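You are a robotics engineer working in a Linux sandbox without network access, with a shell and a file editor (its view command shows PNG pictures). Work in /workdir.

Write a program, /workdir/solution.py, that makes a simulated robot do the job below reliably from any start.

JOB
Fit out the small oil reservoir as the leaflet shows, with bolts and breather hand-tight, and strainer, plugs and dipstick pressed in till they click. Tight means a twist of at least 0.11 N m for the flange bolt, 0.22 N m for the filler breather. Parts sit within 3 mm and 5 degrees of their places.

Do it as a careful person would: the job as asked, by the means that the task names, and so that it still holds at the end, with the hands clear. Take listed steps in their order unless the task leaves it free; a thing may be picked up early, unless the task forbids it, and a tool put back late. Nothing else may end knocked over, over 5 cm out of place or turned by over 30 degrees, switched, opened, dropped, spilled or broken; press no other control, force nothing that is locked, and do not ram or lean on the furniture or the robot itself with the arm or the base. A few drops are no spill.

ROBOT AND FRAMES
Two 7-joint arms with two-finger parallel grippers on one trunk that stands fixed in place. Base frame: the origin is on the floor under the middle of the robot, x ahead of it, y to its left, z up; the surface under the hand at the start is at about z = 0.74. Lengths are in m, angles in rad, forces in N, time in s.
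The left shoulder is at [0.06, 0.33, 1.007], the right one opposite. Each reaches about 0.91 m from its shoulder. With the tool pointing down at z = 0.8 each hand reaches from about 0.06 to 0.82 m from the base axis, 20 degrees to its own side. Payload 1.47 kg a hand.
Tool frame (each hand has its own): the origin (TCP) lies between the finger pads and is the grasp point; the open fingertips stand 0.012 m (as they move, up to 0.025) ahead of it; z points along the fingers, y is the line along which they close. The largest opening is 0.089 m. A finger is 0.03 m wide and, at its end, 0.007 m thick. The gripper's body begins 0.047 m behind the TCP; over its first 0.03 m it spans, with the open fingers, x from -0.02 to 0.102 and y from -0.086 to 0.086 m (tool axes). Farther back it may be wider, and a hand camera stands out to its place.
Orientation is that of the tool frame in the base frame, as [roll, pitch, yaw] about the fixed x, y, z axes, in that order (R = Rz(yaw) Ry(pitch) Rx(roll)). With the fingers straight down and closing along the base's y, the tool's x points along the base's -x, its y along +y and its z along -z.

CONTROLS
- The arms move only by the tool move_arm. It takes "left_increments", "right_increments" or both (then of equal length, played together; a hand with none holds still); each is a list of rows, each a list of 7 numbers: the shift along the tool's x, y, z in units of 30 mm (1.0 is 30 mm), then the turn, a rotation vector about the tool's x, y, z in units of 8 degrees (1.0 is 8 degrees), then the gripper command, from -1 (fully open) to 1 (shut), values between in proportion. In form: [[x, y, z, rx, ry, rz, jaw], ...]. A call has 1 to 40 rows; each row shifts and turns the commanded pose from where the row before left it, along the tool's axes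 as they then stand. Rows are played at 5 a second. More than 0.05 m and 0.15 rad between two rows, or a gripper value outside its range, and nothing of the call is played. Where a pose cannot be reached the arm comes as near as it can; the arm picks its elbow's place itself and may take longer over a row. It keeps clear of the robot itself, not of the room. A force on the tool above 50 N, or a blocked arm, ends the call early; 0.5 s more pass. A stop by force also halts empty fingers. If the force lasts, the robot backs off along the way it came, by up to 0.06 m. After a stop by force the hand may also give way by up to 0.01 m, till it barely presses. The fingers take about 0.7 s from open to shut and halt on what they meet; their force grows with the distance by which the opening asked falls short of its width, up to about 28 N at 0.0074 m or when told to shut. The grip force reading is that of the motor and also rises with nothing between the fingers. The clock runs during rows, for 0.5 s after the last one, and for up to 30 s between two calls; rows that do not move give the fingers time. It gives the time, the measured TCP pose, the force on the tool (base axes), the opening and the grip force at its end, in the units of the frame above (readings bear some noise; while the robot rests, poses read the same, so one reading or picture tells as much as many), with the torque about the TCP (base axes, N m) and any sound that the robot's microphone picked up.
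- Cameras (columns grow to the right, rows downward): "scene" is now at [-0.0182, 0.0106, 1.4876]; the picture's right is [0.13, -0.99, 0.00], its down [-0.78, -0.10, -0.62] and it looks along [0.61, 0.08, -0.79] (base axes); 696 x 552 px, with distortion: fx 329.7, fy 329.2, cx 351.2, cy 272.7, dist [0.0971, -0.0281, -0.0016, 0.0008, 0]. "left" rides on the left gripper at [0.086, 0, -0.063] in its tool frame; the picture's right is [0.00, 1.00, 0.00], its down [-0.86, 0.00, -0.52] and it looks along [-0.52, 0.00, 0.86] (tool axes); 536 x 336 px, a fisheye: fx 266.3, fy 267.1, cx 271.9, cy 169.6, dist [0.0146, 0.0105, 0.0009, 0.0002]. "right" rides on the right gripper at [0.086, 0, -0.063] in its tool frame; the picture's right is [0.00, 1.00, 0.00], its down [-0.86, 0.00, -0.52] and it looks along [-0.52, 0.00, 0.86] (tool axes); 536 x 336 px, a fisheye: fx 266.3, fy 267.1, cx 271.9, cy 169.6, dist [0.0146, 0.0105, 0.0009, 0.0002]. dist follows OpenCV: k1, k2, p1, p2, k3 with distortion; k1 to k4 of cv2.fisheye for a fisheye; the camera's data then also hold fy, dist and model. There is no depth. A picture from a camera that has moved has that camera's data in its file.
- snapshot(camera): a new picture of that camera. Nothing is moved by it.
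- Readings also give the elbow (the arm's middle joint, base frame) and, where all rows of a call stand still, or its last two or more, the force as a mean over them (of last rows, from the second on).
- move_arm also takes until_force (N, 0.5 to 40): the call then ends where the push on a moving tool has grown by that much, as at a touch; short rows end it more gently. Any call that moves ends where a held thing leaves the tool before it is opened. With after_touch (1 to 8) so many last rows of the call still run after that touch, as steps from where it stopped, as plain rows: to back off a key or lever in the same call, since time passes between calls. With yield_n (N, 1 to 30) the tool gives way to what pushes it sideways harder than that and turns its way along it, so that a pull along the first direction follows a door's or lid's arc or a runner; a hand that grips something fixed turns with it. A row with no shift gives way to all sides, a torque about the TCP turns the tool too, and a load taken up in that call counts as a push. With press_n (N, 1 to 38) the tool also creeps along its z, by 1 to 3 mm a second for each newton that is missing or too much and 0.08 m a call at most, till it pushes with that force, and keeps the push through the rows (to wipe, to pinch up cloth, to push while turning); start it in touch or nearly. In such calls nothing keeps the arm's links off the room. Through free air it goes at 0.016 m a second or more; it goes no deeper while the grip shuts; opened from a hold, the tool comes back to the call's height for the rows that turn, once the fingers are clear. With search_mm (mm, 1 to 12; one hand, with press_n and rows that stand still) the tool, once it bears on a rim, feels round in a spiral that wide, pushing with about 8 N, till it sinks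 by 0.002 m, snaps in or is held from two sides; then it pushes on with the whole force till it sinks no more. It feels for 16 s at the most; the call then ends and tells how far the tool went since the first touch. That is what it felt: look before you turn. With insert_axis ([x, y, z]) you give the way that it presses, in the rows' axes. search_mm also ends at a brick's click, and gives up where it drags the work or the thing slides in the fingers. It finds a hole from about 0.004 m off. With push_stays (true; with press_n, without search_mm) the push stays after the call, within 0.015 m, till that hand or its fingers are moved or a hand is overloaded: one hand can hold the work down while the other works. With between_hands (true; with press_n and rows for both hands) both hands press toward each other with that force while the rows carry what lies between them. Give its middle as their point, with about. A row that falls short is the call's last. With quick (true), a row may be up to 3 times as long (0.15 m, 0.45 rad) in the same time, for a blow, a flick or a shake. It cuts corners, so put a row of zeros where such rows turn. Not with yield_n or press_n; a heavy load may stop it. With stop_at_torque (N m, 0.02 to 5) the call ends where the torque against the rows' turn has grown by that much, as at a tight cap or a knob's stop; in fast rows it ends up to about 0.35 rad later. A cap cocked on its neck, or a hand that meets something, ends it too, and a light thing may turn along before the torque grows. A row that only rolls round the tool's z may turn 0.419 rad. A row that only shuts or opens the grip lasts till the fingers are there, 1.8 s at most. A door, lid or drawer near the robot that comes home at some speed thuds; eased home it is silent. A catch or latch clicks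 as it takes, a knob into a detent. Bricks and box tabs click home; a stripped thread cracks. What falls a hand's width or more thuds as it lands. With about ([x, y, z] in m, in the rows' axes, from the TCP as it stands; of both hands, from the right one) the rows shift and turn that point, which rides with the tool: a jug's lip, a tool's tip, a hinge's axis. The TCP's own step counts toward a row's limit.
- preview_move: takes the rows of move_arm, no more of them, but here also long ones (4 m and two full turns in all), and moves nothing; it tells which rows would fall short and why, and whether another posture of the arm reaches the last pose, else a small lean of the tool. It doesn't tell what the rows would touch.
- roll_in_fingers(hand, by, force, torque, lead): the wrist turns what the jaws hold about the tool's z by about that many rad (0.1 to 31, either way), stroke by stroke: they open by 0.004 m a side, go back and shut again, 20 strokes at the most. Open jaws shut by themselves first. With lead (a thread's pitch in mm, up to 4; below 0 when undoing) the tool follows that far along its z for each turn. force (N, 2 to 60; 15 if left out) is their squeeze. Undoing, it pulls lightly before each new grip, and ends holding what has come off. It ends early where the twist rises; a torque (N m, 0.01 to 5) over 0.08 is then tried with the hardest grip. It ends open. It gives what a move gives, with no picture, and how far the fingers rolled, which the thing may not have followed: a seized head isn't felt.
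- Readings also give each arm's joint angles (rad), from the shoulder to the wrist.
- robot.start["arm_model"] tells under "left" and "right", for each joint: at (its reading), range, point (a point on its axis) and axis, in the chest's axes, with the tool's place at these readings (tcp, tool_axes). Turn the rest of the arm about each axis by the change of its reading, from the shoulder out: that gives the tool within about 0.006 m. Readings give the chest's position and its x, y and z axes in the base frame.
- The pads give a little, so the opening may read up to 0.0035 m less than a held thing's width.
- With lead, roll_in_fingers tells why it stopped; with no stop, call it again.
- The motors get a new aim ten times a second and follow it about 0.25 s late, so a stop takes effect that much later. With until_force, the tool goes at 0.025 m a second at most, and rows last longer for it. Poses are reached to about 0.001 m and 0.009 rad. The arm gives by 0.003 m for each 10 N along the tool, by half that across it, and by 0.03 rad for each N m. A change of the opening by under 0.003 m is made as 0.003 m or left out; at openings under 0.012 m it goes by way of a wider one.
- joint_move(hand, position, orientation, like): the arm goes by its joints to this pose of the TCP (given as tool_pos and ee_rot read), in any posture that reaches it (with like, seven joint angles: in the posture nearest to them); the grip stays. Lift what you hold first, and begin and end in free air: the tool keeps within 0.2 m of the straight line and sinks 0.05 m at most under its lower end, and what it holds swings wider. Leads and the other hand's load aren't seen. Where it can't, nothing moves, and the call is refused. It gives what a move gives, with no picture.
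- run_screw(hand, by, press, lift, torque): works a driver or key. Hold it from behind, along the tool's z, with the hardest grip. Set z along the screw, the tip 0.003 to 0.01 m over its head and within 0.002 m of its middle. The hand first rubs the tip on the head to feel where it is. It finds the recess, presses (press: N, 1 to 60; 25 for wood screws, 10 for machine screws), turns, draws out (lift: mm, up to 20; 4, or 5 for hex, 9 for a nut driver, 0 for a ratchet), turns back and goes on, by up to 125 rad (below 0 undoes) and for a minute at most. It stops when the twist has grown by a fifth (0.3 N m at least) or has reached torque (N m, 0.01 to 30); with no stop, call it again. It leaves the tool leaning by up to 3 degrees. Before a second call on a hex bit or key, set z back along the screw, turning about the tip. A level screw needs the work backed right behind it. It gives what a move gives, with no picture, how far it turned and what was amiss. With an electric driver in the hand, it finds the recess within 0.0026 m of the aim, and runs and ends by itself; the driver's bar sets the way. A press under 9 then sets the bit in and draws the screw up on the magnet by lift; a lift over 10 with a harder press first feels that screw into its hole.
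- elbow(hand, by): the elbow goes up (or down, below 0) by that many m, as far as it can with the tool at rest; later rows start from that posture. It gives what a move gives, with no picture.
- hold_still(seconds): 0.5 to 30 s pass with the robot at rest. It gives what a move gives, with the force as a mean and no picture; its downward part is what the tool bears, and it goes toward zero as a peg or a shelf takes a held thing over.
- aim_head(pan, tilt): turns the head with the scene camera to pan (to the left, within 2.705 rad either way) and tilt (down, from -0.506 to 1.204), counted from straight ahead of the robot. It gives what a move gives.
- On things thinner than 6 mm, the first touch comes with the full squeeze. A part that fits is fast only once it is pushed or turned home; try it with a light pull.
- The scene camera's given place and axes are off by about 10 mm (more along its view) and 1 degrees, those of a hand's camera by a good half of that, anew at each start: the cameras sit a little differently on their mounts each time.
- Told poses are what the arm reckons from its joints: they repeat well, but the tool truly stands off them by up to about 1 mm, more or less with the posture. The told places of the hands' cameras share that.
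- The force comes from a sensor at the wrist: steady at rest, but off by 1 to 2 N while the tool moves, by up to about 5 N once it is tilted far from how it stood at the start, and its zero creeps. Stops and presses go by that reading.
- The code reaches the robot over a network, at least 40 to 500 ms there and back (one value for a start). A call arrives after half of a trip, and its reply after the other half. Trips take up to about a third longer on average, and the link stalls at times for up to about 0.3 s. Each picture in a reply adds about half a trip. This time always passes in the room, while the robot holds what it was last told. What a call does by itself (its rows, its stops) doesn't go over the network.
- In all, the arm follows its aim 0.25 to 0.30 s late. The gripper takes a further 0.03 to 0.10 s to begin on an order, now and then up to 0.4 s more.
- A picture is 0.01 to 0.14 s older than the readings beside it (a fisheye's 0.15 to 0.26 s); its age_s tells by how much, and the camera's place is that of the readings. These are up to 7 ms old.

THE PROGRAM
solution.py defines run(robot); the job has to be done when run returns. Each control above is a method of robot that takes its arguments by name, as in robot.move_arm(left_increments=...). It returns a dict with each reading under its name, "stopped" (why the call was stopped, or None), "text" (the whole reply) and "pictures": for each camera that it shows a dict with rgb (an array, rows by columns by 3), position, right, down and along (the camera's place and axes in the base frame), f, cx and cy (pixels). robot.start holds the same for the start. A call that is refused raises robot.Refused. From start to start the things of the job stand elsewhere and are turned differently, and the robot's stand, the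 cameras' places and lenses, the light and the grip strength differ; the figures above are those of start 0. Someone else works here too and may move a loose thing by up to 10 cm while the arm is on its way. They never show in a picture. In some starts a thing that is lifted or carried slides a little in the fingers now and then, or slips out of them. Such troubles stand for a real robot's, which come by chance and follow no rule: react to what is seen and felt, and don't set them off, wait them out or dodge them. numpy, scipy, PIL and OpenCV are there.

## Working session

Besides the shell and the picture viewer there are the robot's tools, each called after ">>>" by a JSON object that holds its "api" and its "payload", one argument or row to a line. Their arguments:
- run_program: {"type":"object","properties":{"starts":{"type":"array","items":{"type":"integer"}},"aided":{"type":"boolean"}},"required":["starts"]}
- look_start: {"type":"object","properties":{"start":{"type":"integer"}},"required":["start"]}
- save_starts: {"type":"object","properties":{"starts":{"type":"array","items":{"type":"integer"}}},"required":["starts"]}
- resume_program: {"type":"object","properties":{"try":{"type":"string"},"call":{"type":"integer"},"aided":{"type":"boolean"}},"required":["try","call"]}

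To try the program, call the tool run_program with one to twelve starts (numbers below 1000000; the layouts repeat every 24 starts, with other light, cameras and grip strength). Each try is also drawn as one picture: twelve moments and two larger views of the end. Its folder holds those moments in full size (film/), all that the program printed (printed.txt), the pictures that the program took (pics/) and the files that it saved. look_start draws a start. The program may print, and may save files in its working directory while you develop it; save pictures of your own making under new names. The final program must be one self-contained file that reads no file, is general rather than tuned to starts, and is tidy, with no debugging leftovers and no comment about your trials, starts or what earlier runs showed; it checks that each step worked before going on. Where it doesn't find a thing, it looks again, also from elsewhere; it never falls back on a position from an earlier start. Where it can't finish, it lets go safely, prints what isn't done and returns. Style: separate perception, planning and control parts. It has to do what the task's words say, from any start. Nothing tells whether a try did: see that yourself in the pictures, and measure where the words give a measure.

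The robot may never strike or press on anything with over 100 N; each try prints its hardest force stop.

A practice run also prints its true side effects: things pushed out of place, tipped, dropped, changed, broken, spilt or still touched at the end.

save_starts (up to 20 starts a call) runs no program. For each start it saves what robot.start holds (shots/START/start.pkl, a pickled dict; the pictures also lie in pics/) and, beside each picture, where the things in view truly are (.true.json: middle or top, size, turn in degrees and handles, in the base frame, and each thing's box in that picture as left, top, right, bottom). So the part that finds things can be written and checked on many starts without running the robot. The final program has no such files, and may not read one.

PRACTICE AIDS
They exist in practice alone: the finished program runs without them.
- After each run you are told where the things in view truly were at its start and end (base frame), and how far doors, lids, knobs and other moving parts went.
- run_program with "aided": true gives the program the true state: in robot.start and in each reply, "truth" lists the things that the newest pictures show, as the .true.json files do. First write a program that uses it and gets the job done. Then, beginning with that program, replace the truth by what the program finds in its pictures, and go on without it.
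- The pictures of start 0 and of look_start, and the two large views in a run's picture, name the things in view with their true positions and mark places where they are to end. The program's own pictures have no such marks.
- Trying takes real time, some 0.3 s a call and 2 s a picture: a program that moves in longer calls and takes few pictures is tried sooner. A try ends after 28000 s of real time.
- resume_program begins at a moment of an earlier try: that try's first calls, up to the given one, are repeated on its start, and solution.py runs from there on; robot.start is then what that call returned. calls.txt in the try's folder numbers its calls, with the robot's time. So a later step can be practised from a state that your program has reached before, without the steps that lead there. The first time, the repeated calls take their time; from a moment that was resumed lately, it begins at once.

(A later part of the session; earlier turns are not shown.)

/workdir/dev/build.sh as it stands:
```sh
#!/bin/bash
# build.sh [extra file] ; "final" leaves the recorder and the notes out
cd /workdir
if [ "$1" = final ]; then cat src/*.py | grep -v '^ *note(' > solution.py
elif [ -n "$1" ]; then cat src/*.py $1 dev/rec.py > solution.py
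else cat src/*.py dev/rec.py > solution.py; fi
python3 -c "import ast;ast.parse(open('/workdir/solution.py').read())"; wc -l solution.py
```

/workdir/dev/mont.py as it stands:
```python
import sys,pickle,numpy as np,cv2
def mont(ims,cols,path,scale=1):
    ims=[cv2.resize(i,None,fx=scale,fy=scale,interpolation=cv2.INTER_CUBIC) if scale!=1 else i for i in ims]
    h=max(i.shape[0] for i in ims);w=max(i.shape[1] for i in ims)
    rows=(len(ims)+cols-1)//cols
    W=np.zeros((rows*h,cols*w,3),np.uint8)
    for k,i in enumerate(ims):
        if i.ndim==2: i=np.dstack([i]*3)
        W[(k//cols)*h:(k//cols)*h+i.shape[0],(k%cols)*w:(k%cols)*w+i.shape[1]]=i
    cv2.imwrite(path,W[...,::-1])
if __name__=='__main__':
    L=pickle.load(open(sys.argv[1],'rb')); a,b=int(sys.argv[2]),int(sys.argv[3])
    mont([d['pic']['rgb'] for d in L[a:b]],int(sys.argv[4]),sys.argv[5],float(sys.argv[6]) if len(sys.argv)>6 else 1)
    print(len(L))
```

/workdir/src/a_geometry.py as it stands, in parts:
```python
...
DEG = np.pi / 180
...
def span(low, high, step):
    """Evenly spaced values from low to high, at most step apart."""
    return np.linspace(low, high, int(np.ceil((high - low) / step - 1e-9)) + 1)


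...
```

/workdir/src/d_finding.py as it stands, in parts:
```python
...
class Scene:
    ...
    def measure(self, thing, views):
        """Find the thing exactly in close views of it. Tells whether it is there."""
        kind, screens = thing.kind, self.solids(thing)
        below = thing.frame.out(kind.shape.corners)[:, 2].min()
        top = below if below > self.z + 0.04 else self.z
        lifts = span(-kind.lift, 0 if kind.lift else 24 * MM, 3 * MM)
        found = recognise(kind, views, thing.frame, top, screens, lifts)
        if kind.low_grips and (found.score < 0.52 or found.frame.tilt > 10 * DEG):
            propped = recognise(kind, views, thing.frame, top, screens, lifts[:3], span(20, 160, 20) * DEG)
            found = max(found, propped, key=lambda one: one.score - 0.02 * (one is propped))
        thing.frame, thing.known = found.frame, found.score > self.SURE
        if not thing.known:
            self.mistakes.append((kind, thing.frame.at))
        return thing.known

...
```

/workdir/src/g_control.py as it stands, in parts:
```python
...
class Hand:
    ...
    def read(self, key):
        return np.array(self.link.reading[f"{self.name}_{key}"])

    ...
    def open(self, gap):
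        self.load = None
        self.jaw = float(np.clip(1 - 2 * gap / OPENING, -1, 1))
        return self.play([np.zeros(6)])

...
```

```bash
cd /workdir && cat src/h_job.py dev/rec.py dev/lib.py
```

```text
# ======================================================================================
# The job
# ======================================================================================

BENCH = 0.74
# Spots to look at, from the reservoir's middle, to see all of the bench.
SURVEY = np.array([(-0.17, 0.1), (-0.12, 0.4), (0.08, 0.35), (0.17, 0.1),
                   (-0.17, -0.1), (-0.12, -0.4), (0.15, -0.38), (0.18, -0.15)])


class Fitter:
    """Does the leaflet's steps: looks, plans one trip of a part, makes it, checks it, and so on."""

    def __init__(self, robot):
        self.link = Link(robot)
        self.hands = [Hand(self.link, name) for name in ("left", "right")]
        self.arms = [hand.arm for hand in self.hands]
        self.scene = None
        self.searches = 0

    # ---- Hands

    def park(self, hand):
        if hand.miss(hand.home) > 0.01:
            hand.travel(hand.home, terrain_of(self.scene, wary=True))
            with suppress(Trouble):
                hand.unwind(hand.home)

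    def use(self, arm):
        """The hand of this arm, with its elbow up and the other hand out of its way."""
        for hand in self.hands:
            if hand.arm is not arm or abs(hand.read("joint angles")[2]) > 1.2:
                self.park(hand)
        return self.hands[self.arms.index(arm)]

    def nearest_hand(self, point):
        return self.use(min(self.arms, key=lambda arm: arm.distance(point)))

    def recover(self):
        """Bring both hands to their parking places, whatever they were doing."""
        for hand in self.hands:
            if hand.miss(hand.home) > 0.01:
                try:
                    hand.open(min(hand.gap + 0.011, OPENING))
                    hand.follow([raised(hand.pose, 0.05)], step=0.015)
                    self.park(hand)
                except Trouble:
                    with suppress(Trouble):
                        hand.follow([raised(hand.pose, 0.1)], step=0.02)
                        hand.unwind(hand.home)

    # ---- Looking

    def look_at(self, hand, point, count, distance, slant, terrain, sightlines=None):
        """Views of this point from different sides."""
        views = []
        for _ in range(count):
            pose = plan_view(hand.arm, terrain, hand.pose, point, distance, slant,
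                             [view.camera.at for view in views], sightlines)
            if pose is not None:
                hand.travel(pose, terrain)
                views.append(hand.look())
        return views

    def get_bearings(self):
        for hand in self.hands:
            hand.unwind(hand.home)
        for pan, tilt in ((0, 0.85), (0.25, 0.75), (-0.25, 0.95)):
            self.link.call("aim_head", pan=pan, tilt=tilt)
            rough, match = find_tank(View(self.link.call("snapshot", camera="scene")["pictures"]["scene"]), BENCH)
            if match > 0.5:
                break
        else:
            raise Trouble("the reservoir is not in sight")
        self.scene = Scene(rough)
        for hand in self.hands:
            self.calibrate(self.use(hand.arm), rough)
        self.search(self.scene.things)

    def calibrate(self, hand, rough):
        """Find how the hand's camera sits, and where the reservoir is for this hand, by sight and by touch."""
        terrain, views, eyes, hand.tank = terrain_of(self.scene, wary=True), [], [], rough
        while len(views) < 4:
            pose = plan_view(hand.arm, terrain, hand.pose, hand.tank.at, 0.19, 25 * DEG, eyes[-3:])
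            if pose is None or len(eyes) > 9:
                raise Trouble(f"the {hand.name} camera does not show the reservoir clearly")
            hand.travel(pose, terrain)
            view = hand.look()
            eyes.append(view.camera.at)
            view.tank, share = tank_in_view(view, hand.tank, 0.01 if views else 0.04)
            if share > 0.55:
                views.append(view)
                hand.mount, hand.tank = calibrate(views, rough, 2 * MM)
        self.scene.tank = hand.tank
        tap = plan_tap(hand.arm, terrain_of(self.scene, wary=True), hand.tank.out(grid([-0.03, 0.03], [-0.05, 0.05], [0])))
        over = tap and self.tap(hand, tap.pose, 0.012, terrain)
        if over is not None:
            hand.mount, hand.tank = calibrate(views, hand.tank.moved(UP * over), 0.4 * MM)
        for view in views:
            view.mount(hand.mount)
        self.scene.tank, hand.bench_tint = hand.tank, bench_tint(views, hand.tank)

    def tap(self, hand, pose, margin, terrain):
        """How far over this pose the shut fingertips meet something; None if they meet nothing."""
        hand.shut()
        hand.travel(raised(pose, margin), terrain)
        hand.settle(raised(pose, margin))
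        over = hand.pose[2] - pose[2] if hand.touch(raised(pose, -0.008)) else None
        hand.glide(raised(hand.pose, 0.04))
        return over

    def search(self, wanted):
        """Look for the things whose places are not known: round their last places, then all over the bench."""
        scene = self.scene

        def lost():
            return [thing for thing in scene.things if not thing.known]

        for thing in [thing for thing in lost() if thing.frame is not None]:
            if not thing.known:
                point = np.r_[thing.frame.at[:2], scene.z + 0.01]
                scene.find(self.survey(point, 3, 20 * DEG), lost())
        for _ in range(3):
            if all(thing.known for thing in wanted):
                break
            shift = level(2.4 * self.searches) * 0.05 * bool(self.searches)
            slant, self.searches = (8 + 12 * (self.searches % 3)) * DEG, self.searches + 1
            spots = scene.tank.out(np.c_[SURVEY, np.full(len(SURVEY), 0.01 - BENCH_BELOW_FLANGE)] + shift)
            views = [view for spot, side in zip(spots, np.sign(SURVEY[:, 1]))
                     for view in self.survey(spot, 1, slant, self.arms[int(side < 0)])]
            scene.find(views, lost())

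    def survey(self, point, count, slant, arm=None):
        hand = self.use(arm) if arm else self.nearest_hand(point)
        hand.open(OPENING)
        return self.look_at(hand, point, count, 0.31, slant, terrain_of(self.scene, wary=True),
                            Terrain(self.scene.z, [(TANK, self.scene.tank)]))

    def inspect(self, hand, thing):
        """Measure a loose part from close by, and make sure that its neighbours are where they were."""
        scene, kind = self.scene, thing.kind
        hand.open(OPENING)
        views = self.look_at(hand, thing.frame.out(kind.anchor), 2, 0.2 if kind.radius > 0.05 else 0.16, 35 * DEG,
                             terrain_of(scene), terrain_of(scene, thing))
        moved = scene.notice_changes(views, thing)
        if not views or not scene.measure(thing, views):
            raise Trouble(f"the {kind.name} is not where it was")
        if moved:
            self.search([])
        return views

    # ---- Bringing a part

    def pick(self, hand, thing, move, views):
        scene, kind, grasp = self.scene, thing.kind, move.grasp
        hand.open(OPENING)
        hand.travel(raised(move.pose, 0.05), terrain_of(scene))
        view = hand.look()
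        thing.frame = refine(kind, [view, *views], thing.frame, scene.solids(thing))
        if sighting(kind, [view], thing.frame, scene.solids(thing)).score < Scene.GONE or scene.notice_changes([view], thing):
            raise Trouble(f"something has moved round the {kind.name}")
        pose = np.r_[move.pose[:3] + thing.frame.at - tool_frame(move.pose).out(grasp.held.at), move.pose[3:]]
        hand.open(grasp.grip.width + move.slack)
        if hand.touch(pose, force=4):
            raise Trouble(f"the fingers met something on their way to the {kind.name}")
        hand.settle(pose)
        held = hand.tool.inverse() @ thing.frame
        if not hand.grip(grasp.grip):
            raise Trouble(f"the fingers did not shut on the {kind.name} as they should")
        grasp = replace(grasp, held=Frame(held.at - [0, held.out(grasp.grip.middle)[1], 0], grasp.held.axes))
        hand.load, thing.known = grasp.load, False
        return grasp

    def check_grasp(self, hand, grasp):
        """The grasp as the hand's camera shows it, and that view."""
        view = hand.look()
        held, seen = fit_in_hand(grasp.kind, view, grasp.held, self.scene.solids())
        note('in hand', grasp.kind.name, (held.at - grasp.held.at) * 1e3, rotvec_of(held.axes @ grasp.held.axes.T) / DEG, seen.colour, seen.edges, truth=(grasp.kind, view.tool @ held))
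        if seen.edges < CHANCE_EDGE:
            raise Trouble(f"the {grasp.kind.name} has shifted in the fingers")
        return replace(grasp, held=held), view

    def hand_over(self, giver, taker, grasp, handover):
        terrain, taken = terrain_of(self.scene), handover.grasp
        taker.open(taken.grip.width + 0.02)
        taker.travel(backed(handover.taking, APPROACH), terrain)
        giver.travel(backed(handover.giving, APPROACH), terrain)
        giver.glide(handover.giving)
        grasp = self.check_grasp(giver, grasp)[0]
        part = giver.tool @ grasp.held
        taker.glide(backed(taking_pose(part, taken, handover.taking[3]), 0.04))
        view = taker.look()
        screens = [(fingers(round(giver.gap / MM)), giver.tool)]
        seen = fit([view], grasp.kind.shape, part, np.diag([1.5 * MM] * 3 + [0.02] * 3), screens)
        note('offered', (seen.at - part.at) * 1e3, share_seen([view], grasp.kind.shape, seen, screens), truth=(grasp.kind, seen))
        pose = taking_pose(seen, taken, handover.taking[3])
        if taker.touch(pose, force=4):
            taker.glide(backed(pose, APPROACH))
            raise Trouble("the fingers met something at the handover")
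        taker.settle(pose)
        held = taker.tool.inverse() @ seen
        if not taker.grip(taken.grip):
            taker.open(taken.grip.width + 0.02)
            taker.glide(backed(pose, APPROACH))
            raise Trouble("the second hand did not get hold of the part")
        giver.open(grasp.grip.width + 0.02)
        taken = replace(taken, held=Frame(held.at * [1, 0, 1], taken.held.axes))
        taker.load = taken.load
        taker.glide(backed(pose, APPROACH))
        giver.glide(backed(handover.giving, APPROACH))
        self.park(giver)
        return taken

    def put(self, hand, thing, grasp, move, seat):
        """Bring the held part onto its seat, press it in if it is to click, and let go."""
        scene, tank, heading = self.scene, hand.tank, move.pose[3]
        hand.travel(raised(move.pose, seat.clear + 0.012), terrain_of(scene))
        for _ in range(3):
            grasp, view = self.check_grasp(hand, grasp)
            if seat.home[2] > -0.1:
                tank = scene.sight_seat(view, tank, seat, [(thing.kind.shape, view.tool @ grasp.held)])
                note('seat', (tank.out(seat.home) - hand.tank.out(seat.home)) * 1e3, tank.yaw, hand.tank.yaw)
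            if seat.keyed:
                heading += wrap(tank.yaw - grasp.spin - heading, np.pi)
            pose = grasp.poses(tank.out(seat.home), heading)[0]
            if self.insert(hand, seat, pose):
                break
            hand.glide(raised(pose, seat.clear + 0.012), step=0.01)
        else:
            raise Trouble(f"the {thing.kind.name} does not go in")
        thing.done = seat.clicks and hand.press_home()
        note('put', thing.done, (hand.pose - pose) * 1e3)
        thing.frame, thing.known = Frame(tank.out(seat.home), about_z(heading + grasp.spin)), True
        hand.open(hand.gap + 0.011)
        return pose

    def insert(self, hand, seat, pose):
        """Lower the held part toward the pose that holds it home. Tells whether it found its way in."""
        hand.settle(raised(pose, seat.clear + 0.004))
        hand.touch(raised(pose, seat.bears - 0.004))
        note('touch', (hand.pose - pose) * 1e3)
        if hand.pose[2] - pose[2] > seat.bears + 3 * MM:
            hand.push_down(8, 3, search_mm=4)
            note('felt', (hand.pose - pose) * 1e3)
        return hand.pose[2] - pose[2] < seat.bears + 3 * MM

    def advance(self, seats):
        """Make one trip of a part toward one of these seats."""
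        scene = self.scene
        if not all(thing.known for seat in seats for thing in scene.all(seat.kind)):
            self.search([thing for seat in seats for thing in scene.all(seat.kind)])
        choices = pairings(self.arms, scene, seats)
        if not choices:
            raise Trouble(f"no {seats[0].kind.name} is in sight")
        thing, seat, arm = choices[0]
        thing.setbacks += 1
        views = self.inspect(self.use(arm), thing)
        plan = plan_trip(self.arms, scene, thing, seat)
        if plan is None:
            raise Trouble(f"no way to take the {thing.kind.name} was found")
        note('plan', thing.kind.name, plan.pick.arm.name, plan.pick.pose[4] / DEG, plan.pick.cost, bool(plan.handover), plan.seat is seat, plan.put.cost, truth=(thing.kind, thing.frame))
        hand = self.use(plan.pick.arm)
        grasp = self.pick(hand, thing, plan.pick, views)
        try:
            hand.glide(raised(hand.pose, 0.1 if thing.kind is DIPSTICK else 0.04), step=0.015)
            if plan.handover:
                giver, hand = hand, self.hands[self.arms.index(plan.put.arm)]
                grasp = self.hand_over(giver, hand, grasp, plan.handover)
            pose = self.put(hand, thing, grasp, plan.put, plan.seat)
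        except Trouble:
            raise
        thing.seat, thing.setbacks = seat if plan.seat is seat else None, 0
        hand.glide(raised(hand.pose, 0.05), step=0.02)

    # ---- Making a part fast

    def finish(self, thing):
        """Screw in or press in a part that is on its seat, if that is still to do, and check it."""
        seat = thing.seat
        if seat.tight:
            self.screw(thing)
        thing.done = True

    def screw(self, thing):
        scene, seat = self.scene, thing.seat
        terrain = terrain_of(scene, thing)
        ways = [way for hand in self.hands if (way := plan_strokes(hand.arm, terrain, hand.tank, seat))]
        if not ways:
            raise Trouble(f"neither hand can turn the {thing.kind.name}")
        way = min(ways, key=lambda way: way.cost + 0.3 * (self.hands[self.arms.index(way.arm)].pose[2] > 1.09))
        hand, grasp = self.use(way.arm), way.grasp
        start = way.highest - (way.highest - thing.frame.yaw) % (60 * DEG)
        hand.open(grasp.grip.width + 0.011)
        hand.travel(raised(grasp.poses(hand.tank.out(seat.home), start)[0], 0.035), terrain_of(scene))
        home = scene.sight_seat(hand.look(), hand.tank, seat, []).out(seat.home)
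        turned, travel = 0, seat.bears / THREAD_LEAD * 2 * np.pi

        def arc(first, last, screwing):
            headings = np.linspace(first, last, 2 + int(abs(last - first) / 0.05))
            sunk = (turned + screwing * (first - headings)) * THREAD_LEAD / (2 * np.pi)
            return raised(grasp.poses(home, headings), np.maximum(seat.bears - sunk, 0))

        if hand.touch(arc(start, start, False)[0], force=4):
            raise Trouble(f"the fingers met something on their way to the {thing.kind.name}")
        while turned < travel + 4 * np.pi:
            hand.settle(arc(start, start, False)[0])
            slack = hand.twist(home)
            if not hand.grip(grasp.grip):
                raise Trouble(f"the fingers did not shut on the {thing.kind.name} as they should")
            heading, twist = start, 0
            while heading > way.lowest + 0.05 and twist < 1.5 * seat.tight:
                pace = 0.015 if twist > 0.5 * seat.tight else 0.14 if turned < travel - 5 else 0.07
                last = max(way.lowest, heading - 30 * pace)
                reply = hand.follow(arc(heading, last, True), swing=pace, stop_at_torque=max(1.7 * seat.tight - twist, 0.08))
                now = heading + wrap(hand.pose[3] - heading + 2) - 2
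                turned, heading, twist = turned + heading - now, now, hand.twist(home) - slack
                note('stroke', turned, twist, bool(reply['stopped']), hand.gap, hand.read('wrist_force'), hand.read('torque'))
            hand.open(grasp.grip.width + 0.011)
            if twist >= 1.5 * seat.tight:
                thing.frame = Frame(thing.frame.at, about_z(heading))
                hand.glide(raised(hand.pose, 0.05), step=0.02)
                return
            start = way.highest - (way.highest - heading) % (60 * DEG)
            hand.glide(arc(heading, start, False))
        raise Trouble(f"the {thing.kind.name} does not come tight")

    # ---- The steps

    def unfinished(self, seats):
        return [seat for seat in seats if not any(thing.seat is seat and thing.done for thing in self.scene.things)]

    def do_step(self, seats):
        for _ in range(4 + 5 * len(seats)):
            try:
                waiting = [thing for thing in self.scene.things if thing.seat and not thing.done]
                if not waiting and self.unfinished(seats):
                    self.advance(self.unfinished(seats))
                for thing in self.scene.things:
                    if thing.seat and not thing.done:
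                        self.finish(thing)
            except Trouble as trouble:
                print(f"Trying again: {trouble}.")
                self.recover()
            if not self.unfinished(seats):
                return
        raise Trouble("too many tries have failed")


def run(robot):
    fitter = Fitter(robot)
    try:
        fitter.get_bearings()
        for seats in LEAFLET_STEPS:
            fitter.do_step(seats)
    except Trouble as trouble:
        print(f"Giving up: {trouble}.")
    if fitter.scene:
        fitter.recover()
    seats = [seat for step in LEAFLET_STEPS for seat in step]
    undone = fitter.unfinished(seats) if fitter.scene else seats
    print("Not fitted: " + ", ".join(seat.kind.name for seat in undone) + "." if undone else "All parts are fitted.")


# ---------------------------------------------------------------- development recorder
import pickle as _pickle, time as _time
class _Recorder:
    def __init__(s,robot):
        s._r=robot; s.start=robot.start; s.Refused=robot.Refused; s.log=[]; s.last=robot.start; s.n=0; s.calls=open('trace.txt','w'); s.tag=''; s.truth=[]
    def __getattr__(s,name):
        def f(**k):
            s.n+=1
            try: r=getattr(s._r,name)(**k)
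            except s.Refused as e:
                print(s.n,name,'REFUSED',e,file=s.calls,flush=True); raise
            if name=='snapshot':
                c=k['camera']; s.log.append(dict(pic=r['pictures'][c],cam=c,tag=s.tag,truth=r.get('truth'),state={a:b for a,b in s.last.items() if a not in('pictures','truth','arm_model','text')},n=s.n))
                print(s.n,'snapshot',c,'#%d'%(len(s.log)-1),s.tag,file=s.calls,flush=True)
            else:
                s.last=r; h=k.get('hand') or ('left' if 'left_increments' in k else 'right')
                o={a:(round(b,3) if isinstance(b,float) else b) for a,b in k.items() if 'increments' not in a and a not in('hand','like','position','orientation','insert_axis')}
                x={a:str(b)[:110] for a,b in r.items() if b is not None and not a.startswith(('left_','right_','chest','head','pictures','truth','text','clock','stops so')) and 'joints allow' not in a}
                print(s.n,r['clock'],name[:5],h[0],len(k.get(h+'_increments',[])),o or '',r[h+'_tool_pos'],r[h+'_ee_rot'],'F',r[h+'_wrist_force'],'T',r[h+'_torque'],'g',r[h+'_finger_gap'],'q',np.round(r[h+'_joint angles'],1).tolist(),x or '',file=s.calls,flush=True)
            return r
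        return f
_NAMES={'suction strainer':'strainer','cork gasket':'gasket','cover plate':'cover','flange bolt':'bolt','filler screen':'screen','filler breather':'breather','blue port plug':'blue plug','red port plug':'red plug','dipstick':'dipstick','dipstick stand':'dipstick stand','bolt holder':'holder'}
def note(*a,truth=None):
    out=[x if isinstance(x,(str,bool)) else np.round(np.array(x,float),3 if np.ndim(x)==0 else 2 if np.abs(x).max()<1 else 1).tolist() for x in a]
    if truth and REC.log and REC.log[-1]['truth']:
        T=[t for t in REC.log[-1]['truth'] if _NAMES.get(t['name'])==truth[0].name]
        if T:
            t=min(T,key=lambda t:np.linalg.norm(t['centre']-truth[1].at)); out+=['err',np.round((truth[1].at-t['centre'])*1e3,1).tolist(),'tilt %.0f/%d'%(truth[1].tilt/DEG,t['tilt'])]
    print('##',REC.n,REC.last['clock'],'#%d'%(len(REC.log)-1),*out,file=REC.calls,flush=True)
_print=print
def print(*a,**k):
    if 'file' not in k: _print('##',REC.n,REC.last['clock'],'#%d'%(len(REC.log)-1),*a,file=REC.calls,flush=True); a=('[%d]'%REC.n,*a)
    _print(*a,**k)
_Fitter=Fitter
class Fitter(_Fitter):
    def __init__(s,r): global FIT; FIT=s; super().__init__(r)
_look=Hand.look
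def _look2(s):
    v=_look(s); REC.log[-1].update(mount=s.mount,bench_tint=s.bench_tint,tank=s.tank and (s.tank.at,s.tank.yaw),things=[(t.kind.name,t.frame.at,t.frame.axes,t.known) for t in FIT.scene.things if t.frame is not None]); return v
Hand.look=_look2
_run=run
def run(robot):
    global REC
    REC=_Recorder(robot); t=_time.process_time()
    try: _run(REC)
    finally:
        _pickle.dump(REC.log,open('log.pkl','wb')); print('cpu',round(_time.process_time()-t),'pictures',len(REC.log))
import sys,glob,pickle,time,json
sys.path.insert(0,'/workdir/dev')
from mont import mont
for _f in sorted(glob.glob('/workdir/src/*.py')): exec(compile(open(_f).read(),_f,'exec'))
np.set_printoptions(precision=4,suppress=True,linewidth=200)
def mkview(d,mount=np.zeros(6)):
    h=d['cam']
    if h=='scene': return View(d['pic'])
    st=d['state']; v=View(d['pic'],Frame(np.array(st[h+'_tool_pos']),Rotation.from_euler('xyz',st[h+'_ee_rot']).as_matrix()),st[h+'_finger_gap'],mount); v.d=d; return v
def draw(v,items,scale=3,box=None,centre=None):
    im=cv2.resize(v.rgb,None,fx=scale,fy=scale,interpolation=cv2.INTER_CUBIC); allp=[]
    for shape,frame in items:
        for u in trace(v,shape,frame).pixels: cv2.circle(im,tuple(np.round(((u+.5)*scale-.5)*16).astype(int)),12,(0,255,0),-1,cv2.LINE_AA,4)
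    if box is not None:
        c=v.project(items[0][1].at if centre is None else centre)*scale; im=cv2.getRectSubPix(im,(int(box*scale),int(box*scale)),tuple(map(float,c)))
    return im
NAMES={'suction strainer':'strainer','cork gasket':'gasket','cover plate':'cover','flange bolt':'bolt','filler screen':'screen','filler breather':'breather','blue port plug':'blue plug','red port plug':'red plug','dipstick':'dipstick','dipstick stand':'stand','bolt holder':'holder','gasket rest':'rest','leaflet':'leaflet'}
def true_frame(t):
    n=NAMES[t['name']]; R=about_z((t['yaw']+(90 if n in('gasket','cover') else 0))*DEG)
    if t.get('tilt'): R=R@turn([0,t['tilt']*DEG,0])
    return Frame(np.array(t['centre'],float),R)
def load(run):
    L=pickle.load(open(run+'/log.pkl','rb'))
    V=[]
    for d in L:
        v=mkview(d,L[0][d['cam']][0] if d['cam']!='scene' else np.zeros(6)); v.d=d; v.tag=d['tag']; v.cam=d['cam']; V.append(v)
    tanks={h:Frame(L[0][h][1],about_z(L[0][h][2])) for h in('left','right')}
    for h in tanks:
        bt=bench_tint([v for v in V if v.cam==h and v.tag=='tank'],tanks[h])
        for v in V:
            if v.cam==h: v.bench_tint=bt
    return V,tanks
def closes(run):
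    V,tanks=load(run); G={}
    for v in V:
        if v.tag.startswith('close'): G.setdefault(v.tag,[]).append(v)
    for tag,vs in G.items():
        w=tag.split(); n=' '.join(w[1:-2]); c=np.array(list(map(float,w[-2:])))
        T=[t for t in vs[-1].d['truth'] if NAMES.get(t['name'])==n]
        if not T: continue
        t=min(T,key=lambda t:np.linalg.norm(t['centre'][:2]-c))
        if np.linalg.norm(t['centre'][:2]-c)<.01: yield n,t,vs,tanks[vs[0].cam]
RUNS=sorted(glob.glob('/workdir/runs/016_*'))
KINDS={'strainer':STRAINER,'gasket':GASKET,'cover':COVER,'bolt':BOLT,'screen':SCREEN,'breather':BREATHER,'blue plug':BLUE_PLUG,'red plug':RED_PLUG,'dipstick':DIPSTICK,'stand':STAND,'holder':HOLDER,'rest':REST,'leaflet':LEAFLET}
SHAPES={k:v.shape for k,v in KINDS.items()}
def layout(s):
    """a Scene filled from the truth of a saved start"""
    st=pickle.load(open(f'/workdir/shots/{s}/start.pkl','rb')); T={}
    for f in glob.glob(f'/workdir/shots/{s}/pics/*.true.json'):
        for t in json.load(open(f))['things']: T[t['name'],tuple(t['centre'])]=t
    for r in RUNS:
        if int(r.split('start')[1])%24==s:
            L=pickle.load(open(r+'/log.pkl','rb')); T={}
            for d in L[:14]:
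                for t in d['truth']: T[t['name'],tuple(np.round(t['centre'],2)) if 'bolt' in t['name'] else 0]=t
    T=list(T.values()); rough=find_tank(View(st['pictures']['scene']),.74)[0].at
    h=[np.array(t['centre'])+[.12,.295,.125] for t in T if t['name']=='bolt holder'][0]
    at=h if np.linalg.norm(h-rough)<.03 else np.r_[np.round((rough[0]-.02)/.05)*.05+.02,np.round((rough[1]+.01)/.05)*.05-.01,.876]
    sc=Scene(Frame(at)); sc.outline=at+np.array([[-.28,-.6,-.136],[.4,-.6,-.136],[.4,.6,-.136],[-.28,.6,-.136]])
    for t in T:
        k=KINDS[NAMES[t['name']]]; free=[x for x in sc.all(k) if not x.known]
        if free: sc.record(free[0],true_frame(t))
    return st,sc
```

```bash
cd /workdir && python3 - <<'E'
import re
p='src/d_finding.py'; s=open(p).read()
s=s.replace("lifts[:3], span(20, 160, 20) * DEG)","lifts[:3], tuple(span(20, 160, 20) * DEG))")
open(p,'w').write(s)
E
dev/build.sh
```

```text
2067 solution.py
```

>>> {"api": "run_program", "payload": {
  "starts": [2],
  "aided": true
}}

```text
start 2: the program ran to its end; ended at 3661 s after 2072 calls; force stops 0; side effects: none; picture: runs/019_start2/film.png
truly, at the start (base frame, m): cork gasket middle [0.528, 0.241, 0.755], turned -91.0 degrees; cover plate middle [0.36, 0.259, 0.753], turned -179.0 degrees; filler screen middle [0.639, -0.129, 0.758], turned -71.0 degrees; suction strainer middle [0.454, 0.46, 0.761], turned 131.0 degrees; flange bolt middle [0.457, -0.404, 0.752], turned -48.0 degrees; flange bolt middle [0.257, -0.332, 0.752], turned -23.0 degrees; flange bolt middle [0.341, -0.445, 0.752], turned -93.0 degrees; flange bolt middle [0.33, -0.034, 0.752], turned 80.0 degrees; filler breather middle [0.3, 0.021, 0.763], turned -172.0 degrees; blue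 port plug middle [0.464, -0.487, 0.752], turned -169.0 degrees; dipstick middle [0.476, -0.173, 0.808], turned -91.0 degrees; gasket rest middle [0.528, 0.241, 0.747], turned -91.0 degrees; dipstick stand middle [0.476, -0.173, 0.79], turned -91.0 degrees; bolt holder middle [0.35, -0.305, 0.751], turned -90.0 degrees; leaflet middle [0.756, 0.315, 0.873], turned -82.0 degrees
truly, at the end (base frame, m): cork gasket middle [0.47, -0.01, 0.877], turned -90.0 degrees; cover plate middle [0.47, -0.01, 0.892], turned 90.0 degrees; filler screen middle [0.639, -0.129, 0.758], turned -71.0 degrees; flange bolt middle [0.419, 0.037, 0.882], turned -45.0 degrees; flange bolt middle [0.419, -0.057, 0.882], turned -6.0 degrees; flange bolt middle [0.521, -0.057, 0.882], turned -71.0 degrees; flange bolt middle [0.367, -0.025, 0.751], turned 174.0 degrees; filler breather middle [0.3, 0.021, 0.763], turned -172.0 degrees; red port plug middle [0.614, -0.064, 0.752], turned -77.0 degrees; blue port plug middle [0.464, -0.487, 0.752], turned -169.0 degrees; dipstick middle [0.476, -0.173, 0.808], turned -91.0 degrees; bolt holder middle [0.35, -0.305, 0.751], turned -90.0 degrees
truly, parts that move: brown mailer left inner wall turns from 90 (shut) to 0 (open) degrees: 0 at the start, 0 to 0 on the way, 0 at the end
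[110] Trying again: the right arm did not get there: it fell short.
[960] Trying again: the right hand lost what it held.
[979] Trying again: no way to take the bolt was found.
[990] Trying again: the bolt is not where it was.
[1044] Trying again: the bolt is not where it was.
[1091] Trying again: the bolt is not where it was.
[1145] Trying again: the bolt is not where it was.
[1232] Trying again: the bolt is not where it was.
[1286] Trying again: the bolt is not where it was.
[1337] Trying again: the bolt is not where it was.
[1388] Trying again: the bolt is not where it was.
[1439] Trying again: the bolt is not where it was.
[1493] Trying again: the bolt is not where it was.
[1607] Trying again: the bolt is not where it was.
[1721] Trying again: the bolt is not where it was.
[1771] Trying again: the bolt is not where it was.
[1825] Trying again: the bolt is not where it was.
[1872] Trying again: the bolt is not where it was.
[1955] Trying again: no way to take the bolt was found.
[1966] Trying again: the bolt is not where it was.
[2020] Trying again: the bolt is not where it was.
[2067] Trying again: the bolt is not where it was.
[2072] Giving up: too many tries have failed.
[2072] Not fitted: bolt, screen, breather, blue plug, red plug, dipstick.
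[2072] cpu 152 pictures 327
```

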